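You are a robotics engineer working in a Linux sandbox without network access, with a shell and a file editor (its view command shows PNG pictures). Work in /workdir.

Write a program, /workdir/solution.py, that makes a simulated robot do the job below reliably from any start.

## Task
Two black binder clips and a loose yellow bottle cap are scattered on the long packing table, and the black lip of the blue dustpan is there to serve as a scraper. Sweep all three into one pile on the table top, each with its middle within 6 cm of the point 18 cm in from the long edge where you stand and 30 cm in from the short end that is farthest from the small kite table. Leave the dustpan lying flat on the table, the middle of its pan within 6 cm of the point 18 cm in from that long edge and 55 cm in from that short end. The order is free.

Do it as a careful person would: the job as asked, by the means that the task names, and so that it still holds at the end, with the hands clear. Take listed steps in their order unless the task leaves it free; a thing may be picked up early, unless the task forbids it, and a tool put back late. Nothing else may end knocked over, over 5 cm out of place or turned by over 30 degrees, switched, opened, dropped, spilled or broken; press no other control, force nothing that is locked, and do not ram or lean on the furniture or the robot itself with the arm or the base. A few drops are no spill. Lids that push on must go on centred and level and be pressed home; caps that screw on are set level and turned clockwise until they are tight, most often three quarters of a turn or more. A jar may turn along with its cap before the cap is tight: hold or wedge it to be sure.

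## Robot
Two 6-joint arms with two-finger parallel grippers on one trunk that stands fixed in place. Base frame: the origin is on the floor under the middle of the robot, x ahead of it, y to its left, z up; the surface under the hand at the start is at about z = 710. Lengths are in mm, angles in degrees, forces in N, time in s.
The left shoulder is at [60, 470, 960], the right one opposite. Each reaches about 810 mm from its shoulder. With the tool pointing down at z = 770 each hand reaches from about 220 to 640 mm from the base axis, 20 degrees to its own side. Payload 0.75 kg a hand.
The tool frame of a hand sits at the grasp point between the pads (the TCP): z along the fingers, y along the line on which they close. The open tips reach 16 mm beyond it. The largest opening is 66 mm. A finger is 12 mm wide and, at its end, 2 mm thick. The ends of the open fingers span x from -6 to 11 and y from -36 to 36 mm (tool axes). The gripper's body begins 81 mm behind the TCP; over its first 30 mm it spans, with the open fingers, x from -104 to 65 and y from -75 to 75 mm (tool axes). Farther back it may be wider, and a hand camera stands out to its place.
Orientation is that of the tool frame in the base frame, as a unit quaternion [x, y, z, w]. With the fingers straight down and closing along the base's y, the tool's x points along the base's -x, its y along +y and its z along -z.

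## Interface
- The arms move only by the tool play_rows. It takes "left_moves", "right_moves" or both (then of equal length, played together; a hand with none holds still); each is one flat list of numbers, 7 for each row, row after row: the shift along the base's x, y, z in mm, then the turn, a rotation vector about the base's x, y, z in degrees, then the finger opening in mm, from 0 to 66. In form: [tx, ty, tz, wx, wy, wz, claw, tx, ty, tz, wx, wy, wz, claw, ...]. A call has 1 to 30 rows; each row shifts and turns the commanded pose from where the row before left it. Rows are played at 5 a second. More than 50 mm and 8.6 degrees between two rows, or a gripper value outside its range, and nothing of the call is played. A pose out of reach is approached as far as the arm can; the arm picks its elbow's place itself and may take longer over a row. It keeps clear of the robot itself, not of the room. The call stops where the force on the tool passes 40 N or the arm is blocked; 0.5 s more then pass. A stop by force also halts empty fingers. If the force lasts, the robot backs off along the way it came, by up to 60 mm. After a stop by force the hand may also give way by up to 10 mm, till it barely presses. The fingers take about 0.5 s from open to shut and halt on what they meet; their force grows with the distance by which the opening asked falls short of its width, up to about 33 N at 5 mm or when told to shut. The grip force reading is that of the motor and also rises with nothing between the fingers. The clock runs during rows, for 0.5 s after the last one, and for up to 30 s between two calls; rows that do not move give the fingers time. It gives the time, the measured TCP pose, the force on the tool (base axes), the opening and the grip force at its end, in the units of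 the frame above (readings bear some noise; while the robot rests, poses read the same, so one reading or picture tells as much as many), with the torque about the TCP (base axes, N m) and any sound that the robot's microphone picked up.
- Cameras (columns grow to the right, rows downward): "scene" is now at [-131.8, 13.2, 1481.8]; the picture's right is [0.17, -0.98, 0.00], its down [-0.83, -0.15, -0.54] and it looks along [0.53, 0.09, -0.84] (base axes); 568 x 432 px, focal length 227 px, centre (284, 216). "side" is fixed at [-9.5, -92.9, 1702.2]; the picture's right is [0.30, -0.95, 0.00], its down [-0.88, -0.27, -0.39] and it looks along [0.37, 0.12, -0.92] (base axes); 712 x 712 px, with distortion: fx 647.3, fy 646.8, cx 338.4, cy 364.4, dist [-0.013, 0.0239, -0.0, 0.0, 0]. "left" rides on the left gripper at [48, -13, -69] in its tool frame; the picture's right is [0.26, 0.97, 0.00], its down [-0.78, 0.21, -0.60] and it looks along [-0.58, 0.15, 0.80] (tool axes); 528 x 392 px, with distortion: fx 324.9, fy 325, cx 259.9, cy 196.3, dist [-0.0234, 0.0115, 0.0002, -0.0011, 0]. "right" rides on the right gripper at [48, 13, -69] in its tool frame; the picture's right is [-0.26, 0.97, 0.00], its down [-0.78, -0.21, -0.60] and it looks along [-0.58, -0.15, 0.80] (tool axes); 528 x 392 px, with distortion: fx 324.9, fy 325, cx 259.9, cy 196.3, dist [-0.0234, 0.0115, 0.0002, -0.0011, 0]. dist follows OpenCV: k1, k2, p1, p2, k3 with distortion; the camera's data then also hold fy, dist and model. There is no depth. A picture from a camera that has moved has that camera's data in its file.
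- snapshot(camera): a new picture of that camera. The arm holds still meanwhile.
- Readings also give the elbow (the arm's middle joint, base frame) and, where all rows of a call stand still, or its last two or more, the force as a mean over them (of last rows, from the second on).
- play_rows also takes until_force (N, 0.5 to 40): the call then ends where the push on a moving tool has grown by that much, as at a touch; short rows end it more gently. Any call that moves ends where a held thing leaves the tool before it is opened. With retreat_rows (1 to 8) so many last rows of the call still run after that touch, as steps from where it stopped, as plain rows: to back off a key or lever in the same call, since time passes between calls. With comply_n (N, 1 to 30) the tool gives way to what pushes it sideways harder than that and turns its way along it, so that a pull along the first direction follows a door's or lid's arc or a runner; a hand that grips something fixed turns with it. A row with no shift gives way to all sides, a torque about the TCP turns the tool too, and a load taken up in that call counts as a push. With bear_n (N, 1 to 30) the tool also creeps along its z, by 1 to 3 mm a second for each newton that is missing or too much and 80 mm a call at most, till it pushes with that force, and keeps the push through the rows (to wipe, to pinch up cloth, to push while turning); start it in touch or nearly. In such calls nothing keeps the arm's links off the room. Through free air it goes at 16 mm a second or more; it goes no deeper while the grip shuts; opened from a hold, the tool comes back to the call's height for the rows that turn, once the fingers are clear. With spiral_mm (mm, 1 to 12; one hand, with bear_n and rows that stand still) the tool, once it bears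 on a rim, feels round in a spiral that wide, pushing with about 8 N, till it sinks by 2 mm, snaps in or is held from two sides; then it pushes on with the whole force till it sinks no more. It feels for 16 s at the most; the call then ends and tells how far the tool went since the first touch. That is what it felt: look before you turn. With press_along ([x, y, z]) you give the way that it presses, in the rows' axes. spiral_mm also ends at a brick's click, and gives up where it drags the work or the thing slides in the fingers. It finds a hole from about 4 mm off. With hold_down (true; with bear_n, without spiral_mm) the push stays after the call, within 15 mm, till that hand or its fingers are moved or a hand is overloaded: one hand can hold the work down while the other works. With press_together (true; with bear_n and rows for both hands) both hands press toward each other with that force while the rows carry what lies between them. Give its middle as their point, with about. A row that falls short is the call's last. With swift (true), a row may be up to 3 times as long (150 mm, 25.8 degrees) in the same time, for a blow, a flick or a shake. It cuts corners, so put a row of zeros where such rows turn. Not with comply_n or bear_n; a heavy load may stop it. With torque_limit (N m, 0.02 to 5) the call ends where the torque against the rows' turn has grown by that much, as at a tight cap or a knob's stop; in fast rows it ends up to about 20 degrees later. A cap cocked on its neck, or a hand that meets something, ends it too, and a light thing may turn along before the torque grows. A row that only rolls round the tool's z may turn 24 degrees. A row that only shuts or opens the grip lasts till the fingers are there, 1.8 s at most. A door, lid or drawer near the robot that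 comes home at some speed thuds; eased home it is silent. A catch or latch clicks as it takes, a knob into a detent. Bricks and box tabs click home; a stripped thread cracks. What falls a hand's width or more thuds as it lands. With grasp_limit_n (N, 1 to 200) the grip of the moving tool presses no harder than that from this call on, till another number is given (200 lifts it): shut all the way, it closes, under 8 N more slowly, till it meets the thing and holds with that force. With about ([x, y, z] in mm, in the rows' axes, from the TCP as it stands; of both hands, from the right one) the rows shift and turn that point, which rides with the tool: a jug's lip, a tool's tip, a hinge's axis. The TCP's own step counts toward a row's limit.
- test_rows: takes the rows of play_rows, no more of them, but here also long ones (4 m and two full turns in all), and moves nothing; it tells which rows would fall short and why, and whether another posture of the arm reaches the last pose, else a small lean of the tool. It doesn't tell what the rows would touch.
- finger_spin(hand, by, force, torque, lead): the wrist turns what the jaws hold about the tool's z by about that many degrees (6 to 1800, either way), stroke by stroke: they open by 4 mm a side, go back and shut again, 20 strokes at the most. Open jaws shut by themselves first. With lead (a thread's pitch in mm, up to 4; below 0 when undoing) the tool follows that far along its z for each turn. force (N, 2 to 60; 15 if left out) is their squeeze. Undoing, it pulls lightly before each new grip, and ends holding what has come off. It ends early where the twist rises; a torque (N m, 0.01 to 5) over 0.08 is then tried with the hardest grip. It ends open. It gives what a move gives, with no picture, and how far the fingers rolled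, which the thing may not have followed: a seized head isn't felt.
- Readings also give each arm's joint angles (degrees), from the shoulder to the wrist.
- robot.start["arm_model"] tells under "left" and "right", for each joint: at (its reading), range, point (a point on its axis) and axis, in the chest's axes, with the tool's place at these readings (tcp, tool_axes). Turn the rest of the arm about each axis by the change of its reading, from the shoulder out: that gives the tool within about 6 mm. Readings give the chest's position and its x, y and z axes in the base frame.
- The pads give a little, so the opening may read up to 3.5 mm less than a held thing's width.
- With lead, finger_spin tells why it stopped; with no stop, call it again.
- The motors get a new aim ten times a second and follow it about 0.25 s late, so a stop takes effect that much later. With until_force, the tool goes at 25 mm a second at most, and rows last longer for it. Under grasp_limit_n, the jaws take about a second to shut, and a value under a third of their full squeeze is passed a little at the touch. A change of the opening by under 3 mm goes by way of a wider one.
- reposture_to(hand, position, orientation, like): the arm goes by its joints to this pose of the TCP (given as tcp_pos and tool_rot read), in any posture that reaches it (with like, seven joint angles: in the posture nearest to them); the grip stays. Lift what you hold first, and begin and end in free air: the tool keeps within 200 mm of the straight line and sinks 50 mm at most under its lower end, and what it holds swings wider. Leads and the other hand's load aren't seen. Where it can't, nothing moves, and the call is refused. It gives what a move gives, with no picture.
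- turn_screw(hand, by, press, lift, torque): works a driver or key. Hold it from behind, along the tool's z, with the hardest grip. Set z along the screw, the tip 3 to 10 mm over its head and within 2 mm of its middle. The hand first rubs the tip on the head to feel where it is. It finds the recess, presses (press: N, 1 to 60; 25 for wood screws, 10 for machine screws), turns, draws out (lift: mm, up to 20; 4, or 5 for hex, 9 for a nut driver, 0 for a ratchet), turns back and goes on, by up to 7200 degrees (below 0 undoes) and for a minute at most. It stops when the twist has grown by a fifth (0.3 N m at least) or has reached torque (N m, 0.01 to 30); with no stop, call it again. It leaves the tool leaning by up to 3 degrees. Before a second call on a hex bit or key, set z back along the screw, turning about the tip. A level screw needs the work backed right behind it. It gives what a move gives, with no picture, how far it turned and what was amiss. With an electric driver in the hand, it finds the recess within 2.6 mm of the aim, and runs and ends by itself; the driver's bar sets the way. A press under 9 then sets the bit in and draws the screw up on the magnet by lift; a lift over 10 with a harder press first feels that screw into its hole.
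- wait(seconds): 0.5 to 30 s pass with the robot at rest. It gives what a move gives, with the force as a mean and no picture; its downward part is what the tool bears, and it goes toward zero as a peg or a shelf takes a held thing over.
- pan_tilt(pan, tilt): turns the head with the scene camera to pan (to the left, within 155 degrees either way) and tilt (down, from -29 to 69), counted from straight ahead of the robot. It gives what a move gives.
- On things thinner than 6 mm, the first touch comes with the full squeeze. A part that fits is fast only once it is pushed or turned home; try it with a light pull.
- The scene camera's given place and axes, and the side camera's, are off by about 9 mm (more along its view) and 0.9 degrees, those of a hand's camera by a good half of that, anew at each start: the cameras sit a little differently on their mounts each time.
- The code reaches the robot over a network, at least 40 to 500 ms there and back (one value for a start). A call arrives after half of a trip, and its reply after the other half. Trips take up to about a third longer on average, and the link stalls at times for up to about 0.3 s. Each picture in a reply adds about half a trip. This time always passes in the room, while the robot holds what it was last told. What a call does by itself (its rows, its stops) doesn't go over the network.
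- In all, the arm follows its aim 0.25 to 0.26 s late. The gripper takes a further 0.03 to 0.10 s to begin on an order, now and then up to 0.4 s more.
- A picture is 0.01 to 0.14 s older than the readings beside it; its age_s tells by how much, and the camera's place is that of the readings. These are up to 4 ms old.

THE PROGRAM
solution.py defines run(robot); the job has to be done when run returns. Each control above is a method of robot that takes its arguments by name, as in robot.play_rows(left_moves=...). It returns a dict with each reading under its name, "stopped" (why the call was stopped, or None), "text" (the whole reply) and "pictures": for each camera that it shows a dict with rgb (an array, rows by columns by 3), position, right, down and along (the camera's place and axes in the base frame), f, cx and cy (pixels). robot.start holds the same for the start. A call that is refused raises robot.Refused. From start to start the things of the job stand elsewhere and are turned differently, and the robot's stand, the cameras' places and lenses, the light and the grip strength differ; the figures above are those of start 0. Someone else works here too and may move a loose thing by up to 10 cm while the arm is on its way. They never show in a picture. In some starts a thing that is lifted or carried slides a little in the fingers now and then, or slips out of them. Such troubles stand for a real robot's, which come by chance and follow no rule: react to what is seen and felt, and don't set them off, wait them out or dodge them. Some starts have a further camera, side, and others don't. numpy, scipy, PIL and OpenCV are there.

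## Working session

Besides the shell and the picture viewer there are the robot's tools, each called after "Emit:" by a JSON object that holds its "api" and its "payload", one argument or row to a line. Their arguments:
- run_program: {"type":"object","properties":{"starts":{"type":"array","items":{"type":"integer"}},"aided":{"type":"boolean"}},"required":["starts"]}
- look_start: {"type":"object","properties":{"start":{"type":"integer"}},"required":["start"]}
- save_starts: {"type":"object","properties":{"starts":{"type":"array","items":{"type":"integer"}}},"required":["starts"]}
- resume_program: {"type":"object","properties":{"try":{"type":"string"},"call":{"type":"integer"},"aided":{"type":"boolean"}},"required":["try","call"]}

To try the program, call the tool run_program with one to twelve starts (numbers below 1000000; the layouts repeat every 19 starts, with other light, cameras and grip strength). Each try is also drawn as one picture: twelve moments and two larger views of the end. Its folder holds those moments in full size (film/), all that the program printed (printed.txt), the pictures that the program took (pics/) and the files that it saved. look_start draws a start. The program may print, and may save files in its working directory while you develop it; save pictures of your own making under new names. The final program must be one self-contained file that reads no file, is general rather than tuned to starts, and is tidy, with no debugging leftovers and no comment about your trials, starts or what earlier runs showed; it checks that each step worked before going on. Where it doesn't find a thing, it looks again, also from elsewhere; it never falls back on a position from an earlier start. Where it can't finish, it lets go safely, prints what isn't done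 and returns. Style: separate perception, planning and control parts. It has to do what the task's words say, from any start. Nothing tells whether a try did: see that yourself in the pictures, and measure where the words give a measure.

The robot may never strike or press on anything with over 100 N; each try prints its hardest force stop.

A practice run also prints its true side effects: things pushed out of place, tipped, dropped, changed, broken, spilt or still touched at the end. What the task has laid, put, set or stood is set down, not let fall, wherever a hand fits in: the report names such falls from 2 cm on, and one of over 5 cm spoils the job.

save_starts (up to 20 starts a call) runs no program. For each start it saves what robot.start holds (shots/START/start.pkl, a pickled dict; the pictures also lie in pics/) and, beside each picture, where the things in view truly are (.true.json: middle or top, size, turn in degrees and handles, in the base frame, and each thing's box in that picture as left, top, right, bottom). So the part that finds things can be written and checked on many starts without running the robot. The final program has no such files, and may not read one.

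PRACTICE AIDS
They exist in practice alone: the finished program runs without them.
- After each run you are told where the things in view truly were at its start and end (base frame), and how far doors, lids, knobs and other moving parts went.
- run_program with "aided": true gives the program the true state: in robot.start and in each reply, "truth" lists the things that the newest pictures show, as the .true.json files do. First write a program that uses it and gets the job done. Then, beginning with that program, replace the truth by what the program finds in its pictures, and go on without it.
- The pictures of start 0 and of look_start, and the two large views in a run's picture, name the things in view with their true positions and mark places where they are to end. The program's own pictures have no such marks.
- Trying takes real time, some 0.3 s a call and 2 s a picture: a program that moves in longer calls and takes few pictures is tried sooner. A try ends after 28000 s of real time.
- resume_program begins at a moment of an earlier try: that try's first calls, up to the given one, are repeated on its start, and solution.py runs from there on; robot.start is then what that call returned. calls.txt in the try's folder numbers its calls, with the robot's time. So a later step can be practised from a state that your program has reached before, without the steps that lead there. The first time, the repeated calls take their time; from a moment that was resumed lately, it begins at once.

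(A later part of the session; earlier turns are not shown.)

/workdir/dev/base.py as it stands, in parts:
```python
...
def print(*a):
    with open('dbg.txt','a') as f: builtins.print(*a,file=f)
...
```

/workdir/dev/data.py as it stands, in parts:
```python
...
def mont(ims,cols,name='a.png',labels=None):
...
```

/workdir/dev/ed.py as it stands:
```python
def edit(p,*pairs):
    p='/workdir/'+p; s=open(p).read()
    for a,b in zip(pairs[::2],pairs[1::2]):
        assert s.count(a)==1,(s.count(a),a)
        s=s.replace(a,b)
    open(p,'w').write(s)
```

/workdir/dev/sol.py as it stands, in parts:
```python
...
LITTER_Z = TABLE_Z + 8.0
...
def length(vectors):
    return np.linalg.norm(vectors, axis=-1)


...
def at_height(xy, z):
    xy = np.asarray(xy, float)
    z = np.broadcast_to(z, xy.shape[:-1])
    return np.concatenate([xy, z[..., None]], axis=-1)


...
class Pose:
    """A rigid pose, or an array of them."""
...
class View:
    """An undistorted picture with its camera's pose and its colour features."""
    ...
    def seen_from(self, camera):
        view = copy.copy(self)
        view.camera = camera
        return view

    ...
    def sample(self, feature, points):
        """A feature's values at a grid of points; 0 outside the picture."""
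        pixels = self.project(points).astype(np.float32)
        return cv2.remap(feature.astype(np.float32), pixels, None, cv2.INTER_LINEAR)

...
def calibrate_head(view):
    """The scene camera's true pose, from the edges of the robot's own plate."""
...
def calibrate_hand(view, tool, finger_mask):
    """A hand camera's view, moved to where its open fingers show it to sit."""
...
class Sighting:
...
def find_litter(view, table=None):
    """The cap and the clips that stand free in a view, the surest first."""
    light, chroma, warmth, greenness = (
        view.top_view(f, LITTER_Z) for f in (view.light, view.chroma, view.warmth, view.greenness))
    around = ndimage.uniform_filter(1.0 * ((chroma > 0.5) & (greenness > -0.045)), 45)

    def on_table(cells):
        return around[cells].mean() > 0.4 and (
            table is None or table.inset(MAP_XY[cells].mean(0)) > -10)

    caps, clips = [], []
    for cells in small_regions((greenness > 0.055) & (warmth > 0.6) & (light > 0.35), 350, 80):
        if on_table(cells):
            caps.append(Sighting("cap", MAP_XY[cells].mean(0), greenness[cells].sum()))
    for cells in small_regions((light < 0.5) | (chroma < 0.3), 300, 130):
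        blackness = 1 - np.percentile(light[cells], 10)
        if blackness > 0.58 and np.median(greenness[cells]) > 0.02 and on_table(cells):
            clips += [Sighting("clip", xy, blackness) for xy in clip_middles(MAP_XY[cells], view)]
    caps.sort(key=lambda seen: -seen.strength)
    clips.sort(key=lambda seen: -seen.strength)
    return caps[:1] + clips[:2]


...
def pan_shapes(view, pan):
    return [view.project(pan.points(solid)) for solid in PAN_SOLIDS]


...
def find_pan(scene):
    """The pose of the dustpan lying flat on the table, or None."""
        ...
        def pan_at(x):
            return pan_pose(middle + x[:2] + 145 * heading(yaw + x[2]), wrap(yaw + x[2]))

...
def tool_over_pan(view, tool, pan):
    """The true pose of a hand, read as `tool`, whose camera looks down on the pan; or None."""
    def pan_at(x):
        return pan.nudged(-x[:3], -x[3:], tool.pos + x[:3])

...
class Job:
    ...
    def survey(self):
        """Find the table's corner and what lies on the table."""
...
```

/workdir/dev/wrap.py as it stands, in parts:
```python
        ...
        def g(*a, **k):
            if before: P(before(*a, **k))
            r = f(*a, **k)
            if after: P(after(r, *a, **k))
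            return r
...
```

```bash
cd /workdir && cat src/30_control.py src/40_job.py
```

```text
# =============================================================================
# Control
# =============================================================================

FREE_PACE = (42.0, 8.0)     # mm and degrees for each row
CARRY_PACE = (28.0, 6.0)
FINE_PACE = (13.0, 3.5)
ROWS_PER_CALL = 30


class Setback(Exception):
    """A step did not work, and the job has to take it up anew."""


class GiveUp(Exception):
    """The job cannot go on."""


class Rig:
    """The robot, with its latest readings and its calibrated scene camera."""

    def __init__(self, robot):
        self.robot = robot
        self.readings = robot.start
        self.head_camera = None
        self.arms = {hand: Arm(self, hand) for hand in HANDS}

    def play(self, hand, rows):
        for first in range(0, len(rows), ROWS_PER_CALL):
            moves = np.ravel(rows[first:first + ROWS_PER_CALL]).tolist()
            try:
                self.readings = self.robot.play_rows(**{f"{hand}_moves": moves})
            except self.robot.Refused as refusal:
                raise Setback(f"a move of the {hand} arm was refused: {refusal}") from refusal
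            if self.readings["stopped"]:
                raise Setback(f"the {hand} arm stopped: {self.readings['stopped']}")

    def view(self, camera):
        return View(self.robot.snapshot(camera=camera)["pictures"][camera])

    def turn_head(self, pan):
        self.readings = self.robot.pan_tilt(pan=pan, tilt=66)
        self.head_camera = None

    def scene(self):
        view = self.view("scene")
        if self.head_camera is None:
            self.head_camera = calibrate_head(view)
        return view.seen_from(self.head_camera)


class Arm:
    """Moves one hand to true poses.

    Each move starts from the measured pose, which takes up the lag of the one
    before. The readings' own error, once a camera has shown it, is kept in axes
    that turn with the arm about its shoulder.
    """

    def __init__(self, rig, hand):
        self.rig, self.hand = rig, hand
        self.opening = OPEN
        self.shift_error, self.turn_error = np.zeros(3), np.zeros(3)
        self.finger_mask = View(rig.readings["pictures"][hand]).black
        self.parked = False

    def reading(self):
        readings = self.rig.readings
        return Pose(np.array(readings[f"{self.hand}_tcp_pos"], float),
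                    Rotation.from_quat(readings[f"{self.hand}_tool_rot"]).as_matrix())

    def axes_at(self, tool):
        return turn("z", bearing(tool.pos - SHOULDER[self.hand]))

    def with_error(self, tool, sign):
        axes = sign * self.axes_at(tool)
        return tool.nudged(axes @ self.shift_error, axes @ self.turn_error, tool.pos)

    @property
    def tool(self):
        return self.with_error(self.reading(), 1)

    def is_truly_at(self, tool):
        reading, axes = self.reading(), self.axes_at(tool)
        self.shift_error = (tool.pos - reading.pos) @ axes
        self.turn_error = to_rotvec(tool.rot @ reading.rot.T) @ axes

    def holds_handle(self):
        return self.opening == 0 and 14 < self.rig.readings[f"{self.hand}_opening"] < 32

    def move(self, waypoints, pace):
        rows, last = [], self.reading()
        for waypoint in waypoints:
            for pose in between(self.hand, last, self.with_error(waypoint, -1), *pace):
                rows.append(np.r_[pose.pos - last.pos, to_rotvec(pose.rot @ last.rot.T), self.opening])
                last = pose
        self.parked = False
        self.rig.play(self.hand, rows)
        if self.opening == 0 and not self.holds_handle():
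            raise Setback("the dustpan left the fingers")

    def settle(self, tool, within=4.0, tries=2):
        for _ in range(tries):
            off = length(tool.pos - self.tool.pos), 3 * length(to_rotvec(tool.rot @ self.tool.rot.T))
            if max(off) > within:
                self.move([tool], FINE_PACE)

    def grip(self, opening):
        self.opening = opening
        self.rig.play(self.hand, [[0.0] * 6 + [opening]] * 3)

    def park(self):
        if not self.parked:
            self.move([raised(self.tool, lack(self.tool.pos[2], TABLE_Z + 140)), PARKED[self.hand]],
                      FREE_PACE)
            self.parked = True

    def view(self):
        """A picture from the open hand. What is black in all of them is its fingers."""
        view = self.rig.view(self.hand)
        self.finger_mask = self.finger_mask & view.black
        return view


# =============================================================================
# The job
# =============================================================================

MAX_STEPS = 45
MAX_SETBACKS = 12


def merged(known, seen):
    """Sightings from one more view added to those from the views before."""
    known = list(known)
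    earlier = list(known)
    for thing in seen:
        twins = [t for t in earlier if t.kind == thing.kind and length(t.xy - thing.xy) < 30]
        if twins:
            earlier = [t for t in earlier if t is not twins[0]]
        elif sum(t.kind == thing.kind for t in known) < LITTER.count(thing.kind):
            known.append(thing)
    return known


class Job:
    def __init__(self, robot):
        self.rig = Rig(robot)
        self.world = None
        self.pan = None             # where the pan was last seen lying
        self.holder = None          # the arm that has the pan
        self.hinge = HANGING
        self.next_hand = "right"
        self.handed_over = False
        self.strokes = []
        self.expected = []          # where the things should be after the last stroke

    # ------------------------------------------------------------ looking ---

    def hand_views(self):
        """Views from the free hands: from where they are parked, then from elsewhere."""
        free = [arm for arm in self.rig.arms.values() if arm is not self.holder]
        for arm in free:
            arm.park()
            yield arm.view()
        for number, arm in itertools.product(range(2), free):
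            pose = LOOKOUTS[arm.hand][number]
            if self.holder is None or hands_gap(pose, self.holder.tool) > 20:
                arm.move([pose], FREE_PACE)
                view = arm.view()
                arm.park()
                yield view

    def survey(self):
        """Find the table's corner and what lies on the table."""
        for pan in (0, 12, -12):
            self.rig.turn_head(pan)
            scene = self.rig.scene()
            table, self.pan = find_short_end(scene), find_pan(scene)
            if table is not None and self.pan is not None:
                break
        else:
            raise GiveUp("the table's end or the dustpan was not found")
        litter = find_litter(scene, table)
        for view in self.hand_views():
            found = register(view, table, litter, edge_known=False)
            if found:
                table = found[1]
                self.world = World(table, find_clutter(scene, table, litter, self.pan), litter)
                return
        raise GiveUp("the table's long edge was not found")

    def search(self, scene, known=()):
        """Look for the litter, from as many places as it takes."""
        table = self.world.table
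        litter = merged(find_litter(scene, table), known)
        views = self.hand_views()
        while len(litter) < len(LITTER) and (view := next(views, None)):
            found = register(view, table, litter, edge_known=True)
            if found:
                litter = merged(litter, find_litter(found[0], table))
        return litter

    def look_with_free_hands(self):
        for arm in self.rig.arms.values():
            arm.park()
        if self.world is None:
            self.survey()
        scene = self.rig.scene()
        self.pan = find_pan(scene)
        self.world.litter = self.search(scene)
        self.expected = [thing.xy for thing in self.world.litter]
        if self.pan is None:
            raise Setback("the dustpan is not seen lying on the table")

    def look_past_pan(self):
        """Find the litter while the pan is held, moving it out of the way as needed."""
        arm, places, litter = self.holder, self.expected, []
        for _ in range(2):
            arm.move(plan_stand_aside(self.world, arm.hand, arm.tool, self.hinge,
                                      self.rig.head_camera.pos, places), CARRY_PACE)
            scene = self.rig.scene()
            self.check_hold(scene)
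            litter = self.search(scene, litter)
            if len(litter) == len(LITTER):
                break
            places = [thing.xy for thing in self.world.litter] + [self.held_pan().pos[:2]]
        self.world.litter = litter
        self.expected = [thing.xy for thing in litter]

    def held_pan(self):
        return pan_held_by(self.holder.tool, self.hinge)

    def check_hold(self, scene):
        """See how the pan hangs now, since it may have slid in the fingers."""
        error = held_pan_error(scene, self.held_pan())
        if error is not None:
            shift, rotvec, swing = error
            tool = self.holder.tool
            self.holder.is_truly_at(tool.nudged(shift, rotvec, tool.pos))
            self.hinge += swing

    # ------------------------------------------------------------- acting ---

    def pick_up(self):
        plans = ((hand, plan_pick_up(self.world, hand, self.pan))
                 for hand in (self.next_hand, OTHER[self.next_hand]))
        hand, rest = next((plan for plan in plans if plan[1]), (None, None))
        if rest is None:
            raise GiveUp("the dustpan's handle is out of reach")
        arm = self.rig.arms[hand]
        stages = [tool for tool, _ in rest.stages(HANGING)]
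        grasp = stages[0]
        arm.move([raised(grasp, ABOVE_GRIP + 50), raised(grasp, ABOVE_GRIP)], FREE_PACE)
        arm.settle(raised(grasp, ABOVE_GRIP), within=12.0)

        pan = find_pan(self.rig.scene())
        if pan is not None and length(pan.point(GRIP) - grasp.pos) > 15:
            raise Setback("the dustpan has been moved")
        view = arm.view()
        tool = tool_over_pan(calibrate_hand(view, arm.reading(), arm.finger_mask), arm.reading(), self.pan)
        if tool is None:
            raise Setback("the dustpan is not under the hand")
        arm.is_truly_at(tool)
        arm.move([raised(grasp, 45), raised(grasp, 25)], FINE_PACE)
        arm.move([grasp], FINE_PACE)
        arm.settle(grasp, within=3.0)
        self.holder, self.hinge = arm, HANGING
        arm.grip(0.0)
        if not arm.holds_handle():
            raise Setback("the fingers missed the handle")
        arm.move(stages[1:3], FINE_PACE)
        arm.move(stages[2:], FINE_PACE)

    def carry(self, tool):
        arm = self.holder
        way = plan_carry(arm.hand, arm.tool, tool, self.hinge)
        if way is None:
            raise Setback("there is no clear way for the dustpan")
        arm.move(way, CARRY_PACE)

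    def all_as_seen(self, scene):
        """Whether none of the things in view has left the place where it was seen."""
        return all(any(length(seen.xy - thing.xy) < 22 for thing in self.world.litter)
                   for seen in find_litter(scene, self.world.table))

    def sweep(self, stroke):
        arm = self.holder
        self.strokes.append(stroke)
        self.carry(stroke.in_air(stroke.start, self.hinge))
        scene = self.rig.scene()
        self.check_hold(scene)
        if not self.all_as_seen(scene):
            return
        hinge, travel = self.hinge, length(stroke.end - stroke.start)
        self.expected = stroke.expected
        arm.move([stroke.in_air(stroke.start, hinge, HOVER / 2)], FINE_PACE)
        arm.move([stroke.in_air(stroke.start, hinge, 0.0), stroke.on_table(stroke.start, hinge)], FINE_PACE)
        for distance in (min(25.0, travel / 2), travel - 15.0, travel):
            arm.move([stroke.on_table(stroke.lip_at(distance), hinge)], FINE_PACE)
        clear = stroke.lip_at(travel - BACK_OFF)
        arm.move([stroke.on_table(clear, hinge)], FINE_PACE)
        arm.move([stroke.on_table(clear, hinge), stroke.in_air(clear, hinge, 0.0),
                  stroke.in_air(clear, hinge)], FINE_PACE)
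        arm.settle(stroke.in_air(clear, hinge), within=10.0, tries=1)

    def lay_down(self, rest):
        arm = self.holder
        self.carry(rest.stages(self.hinge)[-1][0])
        scene = self.rig.scene()
        self.check_hold(scene)
        if not self.all_as_seen(scene):
            return
        stages = [tool for tool, _ in rest.stages(self.hinge)][::-1]
        arm.move(stages[1:3], FINE_PACE)
        arm.move(stages[3:5], FINE_PACE)
        arm.move([raised(stages[5], -3)], FINE_PACE)
        self.let_go()
        self.next_hand, self.handed_over = OTHER[arm.hand], True

    def let_go(self):
        arm, self.holder = self.holder, None
        arm.grip(OPEN)
        arm.move([raised(arm.tool, lack(arm.tool.pos[2], TABLE_Z + GRIP[2] + ABOVE_GRIP))], CARRY_PACE)

    # ----------------------------------------------------------- deciding ---

    def step_with_pan(self):
        """Make one stroke, or lay the pan down at its goal or for the other hand."""
        self.look_past_pan()
        world, hand, hinge = self.world, self.holder.hand, self.hinge
        stroke = choose_stroke(world, hand, hinge, self.strokes, 150 if self.handed_over else 30)
        if stroke:
            return self.sweep(stroke)
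        rest = None if world.strays() else plan_lay_down(world, hand, hinge)
        rest = rest or plan_lay_down(world, hand, hinge, OTHER[hand])
        if rest:
            return self.lay_down(rest)
        stroke = choose_stroke(world, hand, hinge, self.strokes, np.inf)
        if stroke:
            return self.sweep(stroke)
        raise GiveUp("no stroke is left and there is no room for the dustpan")

    def step(self):
        """Do the next thing. Returns whether the job is done."""
        if self.holder is not None and not self.holder.holds_handle():
            self.let_go()
        if self.holder is not None:
            self.step_with_pan()
            return False
        self.look_with_free_hands()
        if not self.not_done():
            return True
        self.pick_up()
        return False

    def not_done(self):
        """What the last look showed to be left, in words."""
        if self.world is None:
            return ["nothing has been swept"]
        left = [f"a {thing.kind} is not in the pile" for thing in self.world.strays()]
        if len(self.world.litter) < len(LITTER):
            left.append("not all three things were found")
        if self.pan is None or not self.world.pan_in_place(self.pan):
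            left.append("the dustpan does not lie at its place")
        return left

    def work(self):
        setbacks = 0
        for _ in range(MAX_STEPS):
            try:
                if self.step():
                    return
            except Setback as setback:
                print(f"Trying again: {setback}")
                setbacks += 1
                if setbacks > MAX_SETBACKS:
                    break
        raise GiveUp("too many attempts were needed")


def run(robot):
    job = Job(robot)
    try:
        job.work()
        print("The clips and the cap are in the pile, and the dustpan lies at its place.")
    except GiveUp as reason:
        print(f"Not done, as {reason}: {'; '.join(job.not_done())}.")
```

```bash
cd /workdir && for f in dev/build.sh dev/wrap.py dev/ed.py dev/tp.py dev/sim.py dev/data.py dev/lay.py dev/util.py; do echo "=== $f"; cat $f; done
```

```text
=== dev/build.sh
#!/bin/bash
# build.sh [dev]: join the parts; with "dev", add the logging wrapper
cd /workdir; cat src/[0-9]*.py > dev/sol.py; cp dev/sol.py solution.py
[ "$1" = dev ] && cat dev/wrap.py >> solution.py
exit 0
=== dev/wrap.py


# ---- development logger ----
import pickle, time, traceback
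def _dev():
    global run
    np.set_printoptions(suppress=True, linewidth=200)
    st = dict(T={}, clock=0, n=0, job=None, log=[], depth=0)
    def P(*a):
        with open('dbg.txt', 'a') as f: print('%3d %5.1f' % (st['n'], st['clock']), *a, file=f)
    def I(v): return '(' + ','.join('%d' % round(x) for x in np.ravel(v)) + ')'
    def F(v): return '(' + ','.join('%.1f' % x for x in np.ravel(v)) + ')'
    def truepan():
        t = st['T'].get('dustpan')
        if not t: return None
        t = t[0]; c = np.array(t['centre']); hd = np.array(t['handles'][0])
        B = np.array([[a, b, d] for a in (-171.5, 171.5) for b in (-122.5, 122.5) for d in (-32, 32)])
        Rm = lambda v: turn('z', v[0]) @ turn('y', v[1]) @ turn('x', v[2])
        def f(v):
            R = Rm(v); z = (B @ R.T)[:, 2]
            return np.r_[R @ [-118.5, 0, 17] + c - hd, (np.degrees(np.arccos(np.clip(R[2, 2], -1, 1))) - t['tilt']) * 1.4, np.ptp(z) - np.diff(t['foot_top_z']), wrap(v[0] - t['yaw']) * 1.4]
        v = min([least_squares(f, [t['yaw'], t['tilt'], s], max_nfev=15) for s in (-3, 3)], key=lambda r: r.cost).x
        return Pose(c + Rm(v) @ [171.5, 0, -32], Rm(v))
    def objs(): return ' '.join(n[0] + I(t['centre'][:2]) + ('^%d' % t['tilt'] if t.get('tilt', 0) > 8 else '') + ('z%d' % t['centre'][2] if abs(t['centre'][2] - 718) > 4 else '') for n in ('lid', 'binder clip') for t in st['T'].get(n, []))
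    class Proxy:
        def __init__(s, r): s.r = r; s.start = r.start; s.Refused = r.Refused
        def __getattr__(s, name):
            def call(**kw):
                l = getattr(s.r, name)(**kw); st['n'] += 1; st['clock'] = l.get('clock', st['clock'])
                if l.get('truth'):
                    T = {}
                    for t in l['truth']: T.setdefault(t['name'], []).append(t)
                    st['T'].update(T)
                j = st['job']
                st['log'].append((name, kw, l, None if j is None or j.holder is None else (j.holder.hand, j.hinge, j.held_pan().pos, j.held_pan().rot)))
                if name == 'play_rows':
                    h = list(kw)[0].split('_')[0]; pan = truepan(); a = j.rig.arms[h]; j.rig.readings = l
                    if j.holder is a or l['stopped']:
                        out = ['   ', h[0], len(kw[h + '_moves']) // 7, 'tcp' + I(l[h + '_tcp_pos']), 'op%.0f' % l[h + '_opening'], 'F%d' % length(l[h + '_force'])]
                        if pan is not None:
                            rel = pan.rot.T @ a.tool.rot @ TOOL_DOWN
                            out += ['lip' + I(pan.pos[:2]), 'z' + I(pan.points(np.array([[0, 122, 0], [0, -122, 0]]))[:, 2] - 710), 'y%d p%d' % (pan.yaw, -np.degrees(np.arcsin(pan.rot[2, 0]))), 'rel' + I(to_rotvec(rel)), 'g' + I((a.reading().pos - pan.pos) @ pan.rot)]
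                            o = objs()
                            if o != st.get('o'): out.append(o); st['o'] = o
                        P(*out, *(['STOP', l['stopped']] if l['stopped'] else []))
                    for w in ('reach', 'short', 'thud', 'clear of', 'sound'):
                        if w in l['text']: P('    TEXT', l['text'][max(0, l['text'].index(w) - 80):l['text'].index(w) + 120].replace('\n', ' | ')); break
                return l
            return call
    def hook(owner, name, before=None, after=None):
        f = owner[name] if isinstance(owner, dict) else getattr(owner, name)
        def g(*a, **k):
            if before: P(before(*a, **k))
            r = f(*a, **k)
            if after: P(after(r, *a, **k))
            return r
        owner.__setitem__(name, g) if isinstance(owner, dict) else setattr(owner, name, g)
    G = globals()
    hook(Job, 'sweep', lambda j, s: 'SWEEP %s %s %s->%s yaw %d pitch %d score %d exp %s' % (j.holder.hand, 'drag' if abs(wrap(bearing(s.end - s.start) - s.yaw)) > 90 else 'push', I(s.start), I(s.end), s.yaw, s.pitch, s.score, ' '.join(I(e) for e in s.expected)))
    hook(Job, 'lay_down', lambda j, r, *a, **k: 'LAY %s lip %s yaw %d lean %d slide %s' % (j.holder.hand, I(r.lip), r.yaw, r.lean, I(r.slide)))
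    hook(Job, 'pick_up', lambda j: 'PICK pan lip %s yaw %.1f' % (I(j.pan.pos[:2]), j.pan.yaw) + (' true %s %.1f' % (I(truepan().pos[:2]), truepan().yaw) if truepan() else ''))
    hook(Job, 'survey', after=lambda r, j: 'TABLE pile %s yaw %.2f' % (F(j.world.pile), j.world.table.yaw))
    hook(Job, 'search', after=lambda r, j, *a, **k: 'SEEN ' + ' '.join('%s%s:%d' % (t.kind, I(t.xy), length(t.xy - j.world.pile)) for t in r))
    hook(G, 'held_pan_error', after=lambda r, *a: '  hold ' + ('None' if r is None else '%s %s hinge %.1f' % (F(r[0]), F(r[1]), st['job'].hinge + r[2])))
    hook(G, 'tool_over_pan', after=lambda r, v, t, p: '  over ' + ('None' if r is None else '%s %s' % (F(r.pos - t.pos), F(to_rotvec(r.rot @ t.rot.T)))))
    init = Job.__init__
    def init2(j, r): init(j, r); st['job'] = j
    Job.__init__ = init2
    run0 = run
    def run(robot):
        try: run0(Proxy(robot))
        except Exception: P(traceback.format_exc()); raise
        finally:
            j = st['job']
            P('END', objs(), *(['pan middle', I(j.pan.point(PAN_MIDDLE)[:2] - j.world.pan_goal)] if j and j.pan and j.world else []))
            pickle.dump([('start', {}, robot.start, None)] + st['log'], open('log.pkl', 'wb'))
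_dev()
=== dev/ed.py
def edit(p,*pairs):
    p='/workdir/'+p; s=open(p).read()
    for a,b in zip(pairs[::2],pairs[1::2]):
        assert s.count(a)==1,(s.count(a),a)
        s=s.replace(a,b)
    open(p,'w').write(s)
=== dev/tp.py
from sol import *
from data import *
import time
np.set_printoptions(suppress=True,precision=1,linewidth=200)
S=survey(); ims=[]
def tool(l,h): return Pose(np.array(l[h+'_tcp_pos']),Rotation.from_quat(l[h+'_tool_rot']).as_matrix())
for k,D in S.items():
    t0=time.time(); v=View(D['scene_ahead']); v=v.seen_from(calibrate_head(v)); tb=find_short_end(v); L=find_litter(v,tb); t1=time.time()
    T=D['scene_ahead']['truth']; tr=[np.array(t['centre'][:2]) for t in T if t['name'] in('lid','binder clip')]
    pan=find_pan(v); tp=[t for t in T if t['name']=='dustpan'][0]; t2=time.time()
    out=[]
    for n in('left_park','right_peek'):
        r=register(View(D[n]),tb,L,False)
        out.append(None if r is None else ((r[1].place(180,300)-[D['xe']+180,D['ye']-300]).round(),[s.kind[1]+'%d'%min(length(s.xy-t) for t in tr) for s in find_litter(*r)]))
    t3=time.time()
    tl=tool(D['right_pre']['reading'],'right'); pv=View(D['right_pre']); tt=tool_over_pan(calibrate_hand(pv,tl,pv.black&View(D['start']['pictures']['right']).black),tl,pan); t4=time.time()
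    print(k,'%.1f'%tb.yaw,[s.kind[1]+'%d'%min(length(s.xy-t) for t in tr) for s in L],*out,'pan',pan.point([-171.5,0,0])[:2]-tp['centre'][:2],'%.1f'%wrap(pan.yaw-tp['yaw']),'tool',*([tt.pos-tl.pos,to_rotvec(tt.rot@tl.rot.T)] if tt else []))
    c=find_clutter(v,Table(np.array([D['xe'],D['ye']]),0),L,pan)
    o=np.dstack([v.top_view(D['scene_ahead']['rgb'][...,i]) for i in range(3)]).astype(np.uint8); o[c^ndimage.binary_erosion(c)]=(0,255,0); ims.append(o[::-1,::-1][:330,30:600])
print(np.diff([t0,t1,t2,t3,t4])*1000)
mont(ims[:12],3,labels=list(S))
=== dev/sim.py
from sol import *
from data import *
import time,sys,pickle,os
np.set_printoptions(suppress=True,precision=0,linewidth=200)
if not os.path.exists('worlds.pkl'):
    W=[]
    for k,D in survey().items():
        v=View(D['scene_ahead']); v=v.seen_from(calibrate_head(v)); T={(t['name'],tuple(t.get('centre',[]))):t for n in D if isinstance(D[n],dict) and n!='start' for t in D[n]['truth']}.values()
        tb=(np.array([D['xe'],D['ye']],float),0.); L=[('cap' if t['name']=='lid' else 'clip',np.array(t['centre'][:2]),1) for t in T if t['name'] in('lid','binder clip')]
        pan=find_pan(v); W.append((tb,find_clutter(v,Table(*tb),[l[1] for l in L],pan),L,pan.pos[:2],pan.yaw))
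    pickle.dump(W,open('worlds.pkl','wb'))
W=pickle.load(open('worlds.pkl','rb')); eye=np.array([-142,0,1471.])
def sim(w,pan):
    out=[]; hand='right'; hold=False; n=0; done=[]
    for it in range(25):
        if not hold:
            if not w.strays() and w.pan_in_place(pan): return out,True
            r=plan_pick_up(w,hand,pan)
            if r is None: hand=OTHER[hand]; r=plan_pick_up(w,hand,pan)
            if r is None: return out+['NOPICK %s %d'%(pan.point([-171,0,0])[:2],pan.yaw)],False
            out.append('%s(l%d s%d)'%(hand[0].upper(),r.lean,r.slide)); tool=r.stages(40)[-1][0]; hold=True; n+=1; continue
        pl=[t.xy for t in w.litter]; way=plan_stand_aside(w,hand,tool,40,eye,pl)
        if way: tool=way[-1]; out.append('v%d'%hiding(hand,tool,pan_held_by(tool,40),eye,pl))
        s=choose_stroke(w,hand,40,done,30 if n==1 else 150); r=None
        if s is None:
            r=None if w.strays() else plan_lay_down(w,hand,40)
            if r is None: r=plan_lay_down(w,hand,40,OTHER[hand])
            if r is None: s=choose_stroke(w,hand,40,done,1e9); out.append('forced')
            if r is None and s is None: return out+['STUCK'],False
        way=plan_carry(hand,tool,s.in_air(s.start,40) if s else r.stages(40)[-1][0],40)
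        if way is None: out.append('NOWAY')
        elif len(way)>1: out.append('hub')
        if s:
            mv=''.join(str(i) for i,(t,e) in enumerate(zip(w.litter,s.expected)) if length(t.xy-e)>1)
            for t,e in zip(w.litter,s.expected): t.xy=e
            dr=abs(wrap(bearing(s.end-s.start)-s.yaw))>90
            lip=s.start+heading(s.yaw+90)*np.linspace(-121,121,41)[:,None]; ar=w.cluttered(lip+(s.end-s.start)*np.linspace(0,1,40)[:,None,None]).mean()*243*length(s.end-s.start)
            out.append('%s%s:%d/p%d/sc%d%s'%('drag' if dr else 'push',mv,bearing(s.end-s.start),s.pitch,s.score,'/A%d'%ar if ar>50 else '')); tool=s.in_air(s.lip_at(length(s.end-s.start)-22),40); done.append(s)
        else:
            pan=pan_pose(r.lip,r.yaw); out.append('lay%s y%d l%d s%d'%(pan.point(PAN_MIDDLE)[:2]-w.pan_goal,r.yaw,r.lean,r.slide)); hold=False; hand=OTHER[hand]
    return out,False
if __name__=='__main__':
  for k,(tb,c,L,lip,yaw) in enumerate(W):
    t=time.time(); out,ok=sim(World(Table(*tb),c,[Sighting(*l) for l in sorted(L,key=lambda l:(l[0],-l[1][1]))]),pan_pose(lip,yaw)); print(k,ok,'%.1fs'%(time.time()-t),' '.join(out))
=== dev/data.py
import pickle,glob,numpy as np,cv2
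XE=[220,170,220,220,170,220,220,170,220,220,170,220,220,220,220,270,170,120,220]
YE=[440,340,340,440,390,440,540,390,390,390,390,390,440,440,340,490,390,440,440]
def survey():
    out={}
    for d in sorted(glob.glob('/workdir/runs/009_*')+glob.glob('/workdir/runs/010_*'),key=lambda d:int(d.split('start')[1])):
        s=int(d.split('start')[1]); L=pickle.load(open(d+'/log.pkl','rb')); D={}; last=None
        for tag,l in L:
            if tag.startswith('snap_'):
                c=tag.split('_')[1]; D[tag[5:]]=dict(l['pictures'][c],truth=l.get('truth'),reading=last)
            else: last=l
        D['start']=L[0][1]; D['xe']=XE[s%19]; D['ye']=YE[s%19]; out[s]=D
    return out
def mont(ims,cols,name='a.png',labels=None):
    h=max(i.shape[0] for i in ims); w=max(i.shape[1] for i in ims); o=[]
    for k,i in enumerate(ims):
        c=np.zeros((h+2,w+2,3),np.uint8); c[:i.shape[0],:i.shape[1]]=i if i.ndim==3 else i[...,None]
        if labels is not None: cv2.putText(c,str(labels[k]),(3,14),0,.5,(0,255,0),1)
        o.append(c)
    while len(o)%cols: o.append(o[0]*0)
    cv2.imwrite('/workdir/pics/'+name,np.vstack([np.hstack(o[i:i+cols]) for i in range(0,len(o),cols)])[...,::-1])
=== dev/lay.py
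import sys; sys.path.insert(0,'dev')
from util import *
for s in range(19):
    T=truth(s); 
    al=[]
    import glob
    for f in glob.glob(f'shots/{s}/pics/*.true.json'): al+=json.load(open(f))['things']
    fr=[t for t in al if t['name']=='packing table front'][0]
    xe=fr['top'][0]-130; ye=fr['top'][1]+750
    cl=sorted({(t['centre'][0],t['centre'][1],t['yaw']) for t in al if t['name']=='binder clip'},key=lambda c:-c[1])
    lid={tuple(t['centre'][:2]) for t in al if t['name']=='lid'}
    pan=[t for t in al if t['name']=='dustpan'][0]
    print(s,xe,ye,'goal',(xe+180,ye-300),'clips',cl,'lid',lid,'pan',pan['centre'][:2],pan['yaw'])
=== dev/util.py
import pickle,json,numpy as np,cv2
from PIL import Image
def load(s): return pickle.load(open(f'/workdir/shots/{s}/start.pkl','rb'))
def truth(s,c='scene'): return json.load(open(f'/workdir/shots/{s}/pics/000_{c}.true.json'))['things']
def KD(p):
    return np.array([[p['f'],0,p['cx']],[0,p.get('fy',p['f']),p['cy']],[0,0,1.]]), np.array(p.get('dist',np.zeros(5)),float)
def Rof(p): return np.array([p['right'],p['down'],p['along']],float)
def proj(p,X):
    K,D=KD(p); X=np.asarray(X,float); Y=(X.reshape(-1,3)-p['position'])@Rof(p).T
    z=np.maximum(Y[:,2],1e-3);x=Y[:,0]/z;y=Y[:,1]/z;r2=x*x+y*y
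    k=1+D[0]*r2+D[1]*r2*r2
    xd=x*k+2*D[2]*x*y+D[3]*(r2+2*x*x); yd=y*k+D[2]*(r2+2*y*y)+2*D[3]*x*y
    return np.stack([K[0,0]*xd+K[0,2],K[1,1]*yd+K[1,2]],-1).reshape(X.shape[:-1]+(2,))
def ray(p,uv):
    K,D=KD(p); n=cv2.undistortPoints(np.asarray(uv,float).reshape(-1,1,2),K,D).reshape(-1,2)
    return np.c_[n,np.ones(len(n))]@Rof(p)
def onplane(p,uv,z):
    r=ray(p,uv); return p['position']+r*((z-p['position'][2])/r[:,2])[:,None]
def ortho(p,x0,x1,y0,y1,res,z=710):
    xs=np.arange(x1,x0,-res); ys=np.arange(y1,y0,-res)
    X,Y=np.meshgrid(xs,ys,indexing='ij')
    uv=proj(p,np.stack([X,Y,np.full(X.shape,z)],-1)).astype(np.float32)
    return cv2.remap(p['rgb'],uv[...,0],uv[...,1],cv2.INTER_CUBIC)
def tri(obs):
    A=np.zeros((3,3));b=np.zeros(3)
    for p,uv in obs:
        r=ray(p,[uv])[0];r/=np.linalg.norm(r);M=np.eye(3)-np.outer(r,r);A+=M;b+=M@p['position']
    return np.linalg.solve(A,b)
def save(n,a): Image.fromarray(a).save('/workdir/pics/'+n)
```

View /workdir/start0/pics/000_scene.png

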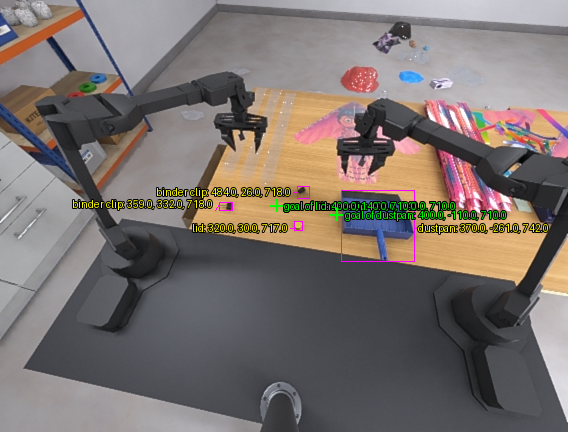

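```bash
cd /workdir && nproc && dev/build.sh dev && cd dev && time python tp.py
```

```text
2
95 0.1 ['a2', 'l19', 'l14'] (array([ 0., -1.]), ['a2', 'l16']) (array([-1., -1.]), ['a0', 'l22']) pan [-2.3  2.4] -0.1 tool [-1.   1.5 -0.3] [-2.2 -1.4  7.3]
96 0.2 ['a1'] (array([ 7., -0.]), ['a1', 'l18', 'l14']) (array([ 2., -0.]), ['a0', 'l19', 'l16']) pan [-1.4  6. ] -0.1 tool [0.  2.8 0.9] [-2.1  1.   3.4]
97 0.1 ['a2', 'l13'] (array([ 3., -2.]), ['a1', 'l14']) (array([-3., -2.]), ['a1', 'l13', 'l9']) pan [-1.5  0.6] 0.4 tool [-2.2 -0.2  1.7] [-0.2  1.7 -2.5]
98 0.1 ['a1', 'l11', 'l13'] (array([ 1., -1.]), ['a1', 'l11']) (array([ 3., -1.]), ['a1', 'l9', 'l13']) pan [-1.   4.3] -0.4 tool [4.2 1.8 0.3] [-4.2 -1.6  3.3]
99 0.4 ['a2', 'l12', 'l15'] (array([ 5., -1.]), ['a1', 'l16']) (array([ 2., -1.]), ['a1', 'l13', 'l15']) pan [-1.9  3.7] -0.7 tool [-0.5  3.9  0.7] [-4.3 -2.6  2.5]
100 0.2 ['a1', 'l15'] (array([ 1., -2.]), ['a1', 'l13']) (array([-0., -2.]), ['a1', 'l21']) pan [-1.5  0.6] -0.4 tool
101 0.1 ['a2', 'l13', 'l12'] (array([ 1., -1.]), ['a1', 'l13']) (array([ 1., -1.]), ['a2', 'l16']) pan [-3.4  2.3] 0.5 tool [-0.5 -0.2  1.6] [-2.8 -0.3 -1. ]
102 0.2 ['a2', 'l12'] (array([ 5., -2.]), ['a2', 'l15', 'l12']) (array([ 2., -2.]), ['a2', 'l10']) pan [-1.4  4.7] -0.4 tool [-0.2  0.1  2.5] [-0.1  2.9 -3.9]
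103 0.2 ['a2', 'l13', 'l11'] (array([ 2., -0.]), ['a1', 'l10']) (array([-3., -0.]), ['a1', 'l11']) pan [-2.4  2.9] -0.4 tool [-2.7  1.3  1.8] [ 2.   1.6 -3.3]
104 0.1 ['a2', 'l13', 'l15'] (array([-0., -1.]), ['a5', 'l16', 'l16']) (array([-2., -1.]), ['a1', 'l14', 'l15']) pan [-1.8  2. ] -0.1 tool [-2.2  3.7  1.2] [ 4.5 -1.1 -5.9]
105 0.1 ['a2', 'l14', 'l12'] (array([ 4., -1.]), ['a0', 'l14', 'l12']) (array([-1., -1.]), ['a3', 'l17', 'l13']) pan [-0.9  4.6] -0.5 tool [-2.1  6.5  2.5] [1.7 1.8 3.2]
106 0.2 ['a2'] (array([ 2., -0.]), ['a2', 'l20', 'l12']) (array([ 1., -0.]), ['a2', 'l13']) pan [-0.3  2.3] 0.2 tool [-1.3  2.6  1.7] [2.2 1.  0.4]
107 0.1 ['a1'] (array([ 2., -1.]), ['a1', 'l21', 'l16']) (array([ 2., -1.]), ['a1', 'l23', 'l16']) pan [-0.8  2.5] -0.2 tool [-0.5  1.8  0.6] [-2.   1.2  4.5]
108 0.3 ['a2', 'l14'] (array([ 1., -1.]), ['a1', 'l12']) (array([ 3., -1.]), ['a1', 'l24']) pan [-0.2  1.9] 0.6 tool [-0.   0.4  0.8] [-3.9  0.4 -0.2]
109 0.4 ['a3', 'l16'] (array([4., 1.]), ['a3', 'l19']) (array([-2.,  1.]), ['a2', 'l20']) pan [-0.3  4.1] 0.6 tool [0.5 1.3 1. ] [-0.8  2.1  0.1]
110 0.1 ['a1', 'l13', 'l15'] (array([-3., -2.]), ['a1', 'l14']) (array([-3., -2.]), ['a2', 'l13']) pan [-3.8  3.3] -0.3 tool [-4.4  3.   1.4] [ 0.9  1.5 -0.2]
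111 0.3 ['a2'] (array([ 5., -2.]), ['a2', 'l13']) (array([ 1., -2.]), ['a1', 'l9']) pan [-2.3  2.8] 0.0 tool
112 0.3 ['l12'] (array([21., -2.]), ['a9', 'l14', 'l12']) (array([25., -2.]), ['a1', 'l12']) pan [-1.9  1.4] 0.3 tool [-2.1  2.5  0.6] [1.  1.  1.1]
113 0.2 ['a2', 'l16'] (array([ 0., -1.]), ['a2', 'l16']) (array([-1., -1.]), ['a1', 'l18', 'l16']) pan [-2.4  2.3] -0.2 tool [-2.2  4.1  0.6] [-0.3 -1.6  2.5]
[ 70.9 449.3 261.5 149.7]
real	0m20.736s
user	0m21.978s
sys	0m1.383s
```

```bash
cd /workdir/dev && cat > t.py <<'E'
from sol import *
from data import *
S=survey(); ims=[]; lab=[]
for k,D in S.items():
    v=View(D['scene_ahead']); v=v.seen_from(calibrate_head(v))
    T=D['scene_ahead']['truth']
    for t in T:
        if t['name']=='binder clip':
            c=np.array(t['centre'][:2]); g=c+np.moveaxis(np.indices((110,110))-55,0,-1)[::-1,::-1]*1.0
            P=at_height(g,LITTER_Z)
            o=np.dstack([v.sample(D['scene_ahead']['rgb'][...,i],P) for i in range(3)]).astype(np.uint8)
            li,ch,wa,gr=(v.sample(f,P) for f in (v.light,v.chroma,v.warmth,v.greenness))
            ar=[]
            for m in ((li<0.5)|(ch<0.3), (ch<0.5)&(wa<0.9), ch<0.5, ch<0.6, li<0.65):
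                lb,n=ndimage.label(m); 
                near=[i for i in range(1,n+1) if length(g[lb==i].mean(0)-c)<30]
                ar.append(max([(lb==i).sum() for i in near],default=0))
            mm=(ch<0.5)&(length(g-c)<35)
            print(k,c,ar,'light10 %.2f green %.3f warm %.2f'%(np.percentile(li[mm],10),np.median(gr[mm]),np.median(wa[mm])) if mm.any() else '')
            ims.append(o); lab.append(k)
mont(ims,10,labels=lab)
E
python t.py
```

```text
95 [359. 332.] [np.int64(803), np.int64(686), np.int64(860), np.int64(1097), np.int64(1103)] light10 0.23 green 0.030 warm 0.62
95 [484.  26.] [np.int64(786), np.int64(722), np.int64(829), np.int64(1003), np.int64(1007)] light10 0.25 green 0.031 warm 0.59
96 [241.  77.] [np.int64(5774), np.int64(6010), np.int64(6055), np.int64(6282), np.int64(6030)] light10 0.27 green 0.113 warm -0.03
96 [473. -76.] [np.int64(791), np.int64(641), np.int64(850), np.int64(1061), np.int64(1006)] light10 0.23 green 0.020 warm 0.68
97 [337. 146.] [np.int64(822), np.int64(975), np.int64(987), np.int64(1255), np.int64(1319)] light10 0.23 green 0.042 warm 0.55
97 [545. -66.] [np.int64(764), np.int64(471), np.int64(756), np.int64(979), np.int64(1003)] light10 0.23 green 0.017 warm 0.73
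98 [442. 338.] [np.int64(898), np.int64(846), np.int64(960), np.int64(1118), np.int64(1196)] light10 0.20 green 0.045 warm 0.50
98 [524. -85.] [np.int64(858), np.int64(782), np.int64(924), np.int64(1118), np.int64(1068)] light10 0.22 green 0.041 warm 0.57
99 [417. 196.] [np.int64(826), np.int64(917), np.int64(964), np.int64(1411), np.int64(1778)] light10 0.24 green 0.030 warm 0.68
99 [ 478. -105.] [np.int64(514), np.int64(629), np.int64(687), np.int64(906), np.int64(736)] light10 0.29 green 0.051 warm 0.54
100 [340. 313.] [np.int64(819), np.int64(529), np.int64(855), np.int64(1065), np.int64(1086)] light10 0.18 green 0.007 warm 0.81
100 [509. 136.] [np.int64(736), np.int64(833), np.int64(937), np.int64(1145), np.int64(621)] light10 0.23 green 0.060 warm 0.48
101 [314. 371.] [np.int64(855), np.int64(1013), np.int64(1034), np.int64(1301), np.int64(1306)] light10 0.25 green 0.054 warm 0.47
101 [545.  71.] [np.int64(787), np.int64(753), np.int64(856), np.int64(1053), np.int64(1056)] light10 0.23 green 0.039 warm 0.59
102 [422. 299.] [np.int64(916), np.int64(853), np.int64(985), np.int64(1218), np.int64(1386)] light10 0.21 green 0.024 warm 0.69
102 [447.  51.] [np.int64(864), np.int64(631), np.int64(888), np.int64(1087), np.int64(1125)] light10 0.22 green 0.013 warm 0.75
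103 [335. 329.] [np.int64(681), np.int64(651), np.int64(727), np.int64(898), np.int64(944)] light10 0.24 green 0.032 warm 0.62
103 [551. -63.] [np.int64(656), np.int64(665), np.int64(755), np.int64(941), np.int64(867)] light10 0.21 green 0.033 warm 0.60
104 [251. 206.] [np.int64(5212), np.int64(950), np.int64(961), np.int64(6032), np.int64(5859)] light10 0.27 green 0.082 warm 0.22
104 [527. -92.] [np.int64(734), np.int64(654), np.int64(792), np.int64(1018), np.int64(953)] light10 0.26 green 0.036 warm 0.59
105 [369. 190.] [np.int64(903), np.int64(910), np.int64(1018), np.int64(1327), np.int64(1547)] light10 0.20 green 0.044 warm 0.55
105 [456. -19.] [np.int64(822), np.int64(787), np.int64(891), np.int64(1093), np.int64(1086)] light10 0.21 green 0.038 warm 0.59
106 [442. 304.] [np.int64(855), np.int64(477), np.int64(801), np.int64(1022), np.int64(1145)] light10 0.24 green 0.011 warm 0.81
106 [511.   4.] [np.int64(756), np.int64(423), np.int64(699), np.int64(874), np.int64(979)] light10 0.26 green 0.012 warm 0.78
107 [403. 292.] [np.int64(778), np.int64(632), np.int64(842), np.int64(1076), np.int64(1099)] light10 0.20 green 0.025 warm 0.65
107 [550. -76.] [np.int64(691), np.int64(405), np.int64(662), np.int64(840), np.int64(901)] light10 0.22 green 0.016 warm 0.75
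108 [328. 354.] [np.int64(774), np.int64(453), np.int64(736), np.int64(915), np.int64(997)] light10 0.23 green 0.008 warm 0.82
108 [520.  10.] [np.int64(705), np.int64(508), np.int64(697), np.int64(880), np.int64(924)] light10 0.24 green 0.023 warm 0.72
109 [291. 272.] [np.int64(732), np.int64(535), np.int64(734), np.int64(927), np.int64(1005)] light10 0.26 green 0.020 warm 0.73
109 [ 538. -103.] [np.int64(576), np.int64(673), np.int64(739), np.int64(918), np.int64(800)] light10 0.27 green 0.048 warm 0.52
110 [320. 249.] [np.int64(806), np.int64(714), np.int64(879), np.int64(1139), np.int64(1134)] light10 0.23 green 0.030 warm 0.65
110 [544. 106.] [np.int64(803), np.int64(762), np.int64(872), np.int64(1038), np.int64(1016)] light10 0.21 green 0.017 warm 0.70
111 [252. 314.] [np.int64(5138), np.int64(5453), np.int64(5525), np.int64(5842), np.int64(5727)] light10 0.26 green 0.063 warm 0.43
111 [494.  98.] [np.int64(797), np.int64(689), np.int64(887), np.int64(1181), np.int64(1047)] light10 0.20 green 0.014 warm 0.75
112 [335. 320.] [np.int64(766), np.int64(713), np.int64(810), np.int64(1024), np.int64(1142)] light10 0.23 green 0.028 warm 0.68
112 [403.   6.] [np.int64(729), np.int64(411), np.int64(686), np.int64(878), np.int64(948)] light10 0.24 green 0.006 warm 0.84
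113 [287. 258.] [np.int64(779), np.int64(769), np.int64(843), np.int64(1052), np.int64(1046)] light10 0.25 green 0.044 warm 0.56
113 [515.  29.] [np.int64(690), np.int64(471), np.int64(681), np.int64(850), np.int64(898)] light10 0.22 green 0.021 warm 0.72
```

View /workdir/pics/a.png

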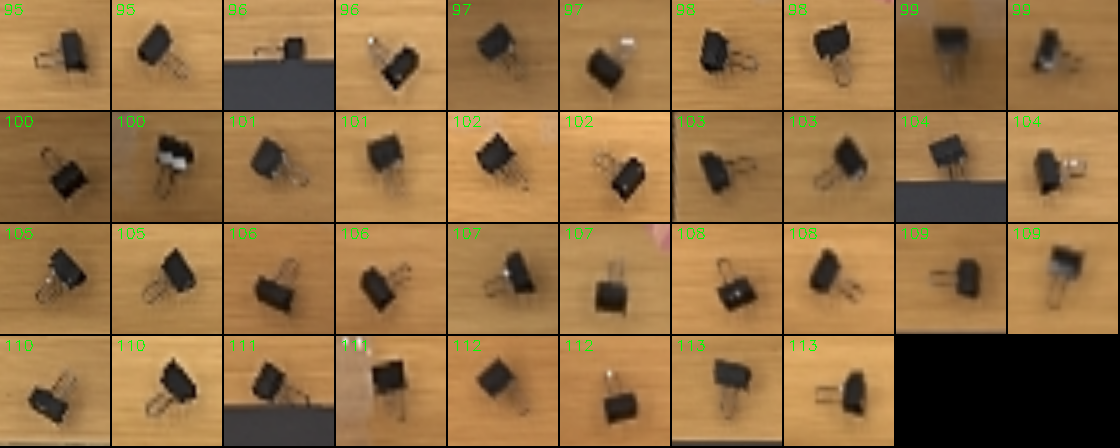

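```bash
cd /workdir/dev && python - <<'E'
from ed import edit
edit('src/10_perception.py','np.median(greenness[cells]) > 0.02 and','np.percentile(warmth[cells], 25) < 0.9 and')
E
./build.sh dev; cat > t.py <<'E'
from sol import *
import sol
from data import *
np.set_printoptions(suppress=True,precision=1,linewidth=200)
S=survey(); ims=[]; lab=[]
def tool(l,h): return Pose(np.array(l[h+'_tcp_pos']),Rotation.from_quat(l[h+'_tool_rot']).as_matrix())
mo=sol.match_outline
def m2(view,blue,pan_at,*a):
    x,s=mo(view,blue,pan_at,*a); m2.last=(view,blue,pan_at(x),x,s); return x,s
sol.match_outline=m2
for k,D in S.items():
    v=View(D['scene_ahead']); v=v.seen_from(calibrate_head(v)); pan=find_pan(v)
    tl=tool(D['right_pre']['reading'],'right'); pv=View(D['right_pre']); tt=tool_over_pan(calibrate_hand(pv,tl,pv.black&View(D['start']['pictures']['right']).black),tl,pan)
    view,blue,p,x,s=m2.last; print(k,x,'%.2f'%s)
    if s<0.75:
        o=D['right_pre']['rgb'].copy(); o[blue^ndimage.binary_erosion(blue)]=(255,255,0)
        for sh in pan_shapes(view,p): cv2.polylines(o,[cv2.convexHull(sh.astype(np.int32))],True,(0,255,0))
        ims.append(o); lab.append(k)
mont(ims[:6],3,labels=lab)
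E
python t.py
```

```text
95 [-1.   1.5 -0.3 -2.2 -1.4  7.3] 0.82
96 [ 0.   2.8  0.9 -2.1  1.   3.4] 0.81
97 [-2.2 -0.2  1.7 -0.2  1.7 -2.5] 0.88
98 [ 4.2  1.8  0.3 -4.2 -1.6  3.3] 0.97
99 [-0.5  3.9  0.7 -4.3 -2.6  2.5] 0.90
100 [ 0.1 -1.8  1.7 -1.5  1.9 -0.5] 0.47
101 [-0.5 -0.2  1.6 -2.8 -0.3 -1. ] 0.91
102 [-0.2  0.1  2.5 -0.1  2.9 -3.9] 0.99
103 [-2.7  1.3  1.8  2.   1.6 -3.3] 0.94
104 [-2.2  3.7  1.2  4.5 -1.1 -5.9] 0.93
105 [-2.1  6.5  2.5  1.7  1.8  3.2] 0.94
106 [-1.3  2.6  1.7  2.2  1.   0.4] 0.87
107 [-0.5  1.8  0.6 -2.   1.2  4.5] 0.88
108 [-0.   0.4  0.8 -3.9  0.4 -0.2] 0.89
109 [ 0.5  1.3  1.  -0.8  2.1  0.1] 0.94
110 [-4.4  3.   1.4  0.9  1.5 -0.2] 0.98
111 [-2.4  3.1  1.1  0.9  0.4 -3.6] 0.48
112 [-2.1  2.5  0.6  1.   1.   1.1] 0.81
113 [-2.2  4.1  0.6 -0.3 -1.6  2.5] 0.95
```

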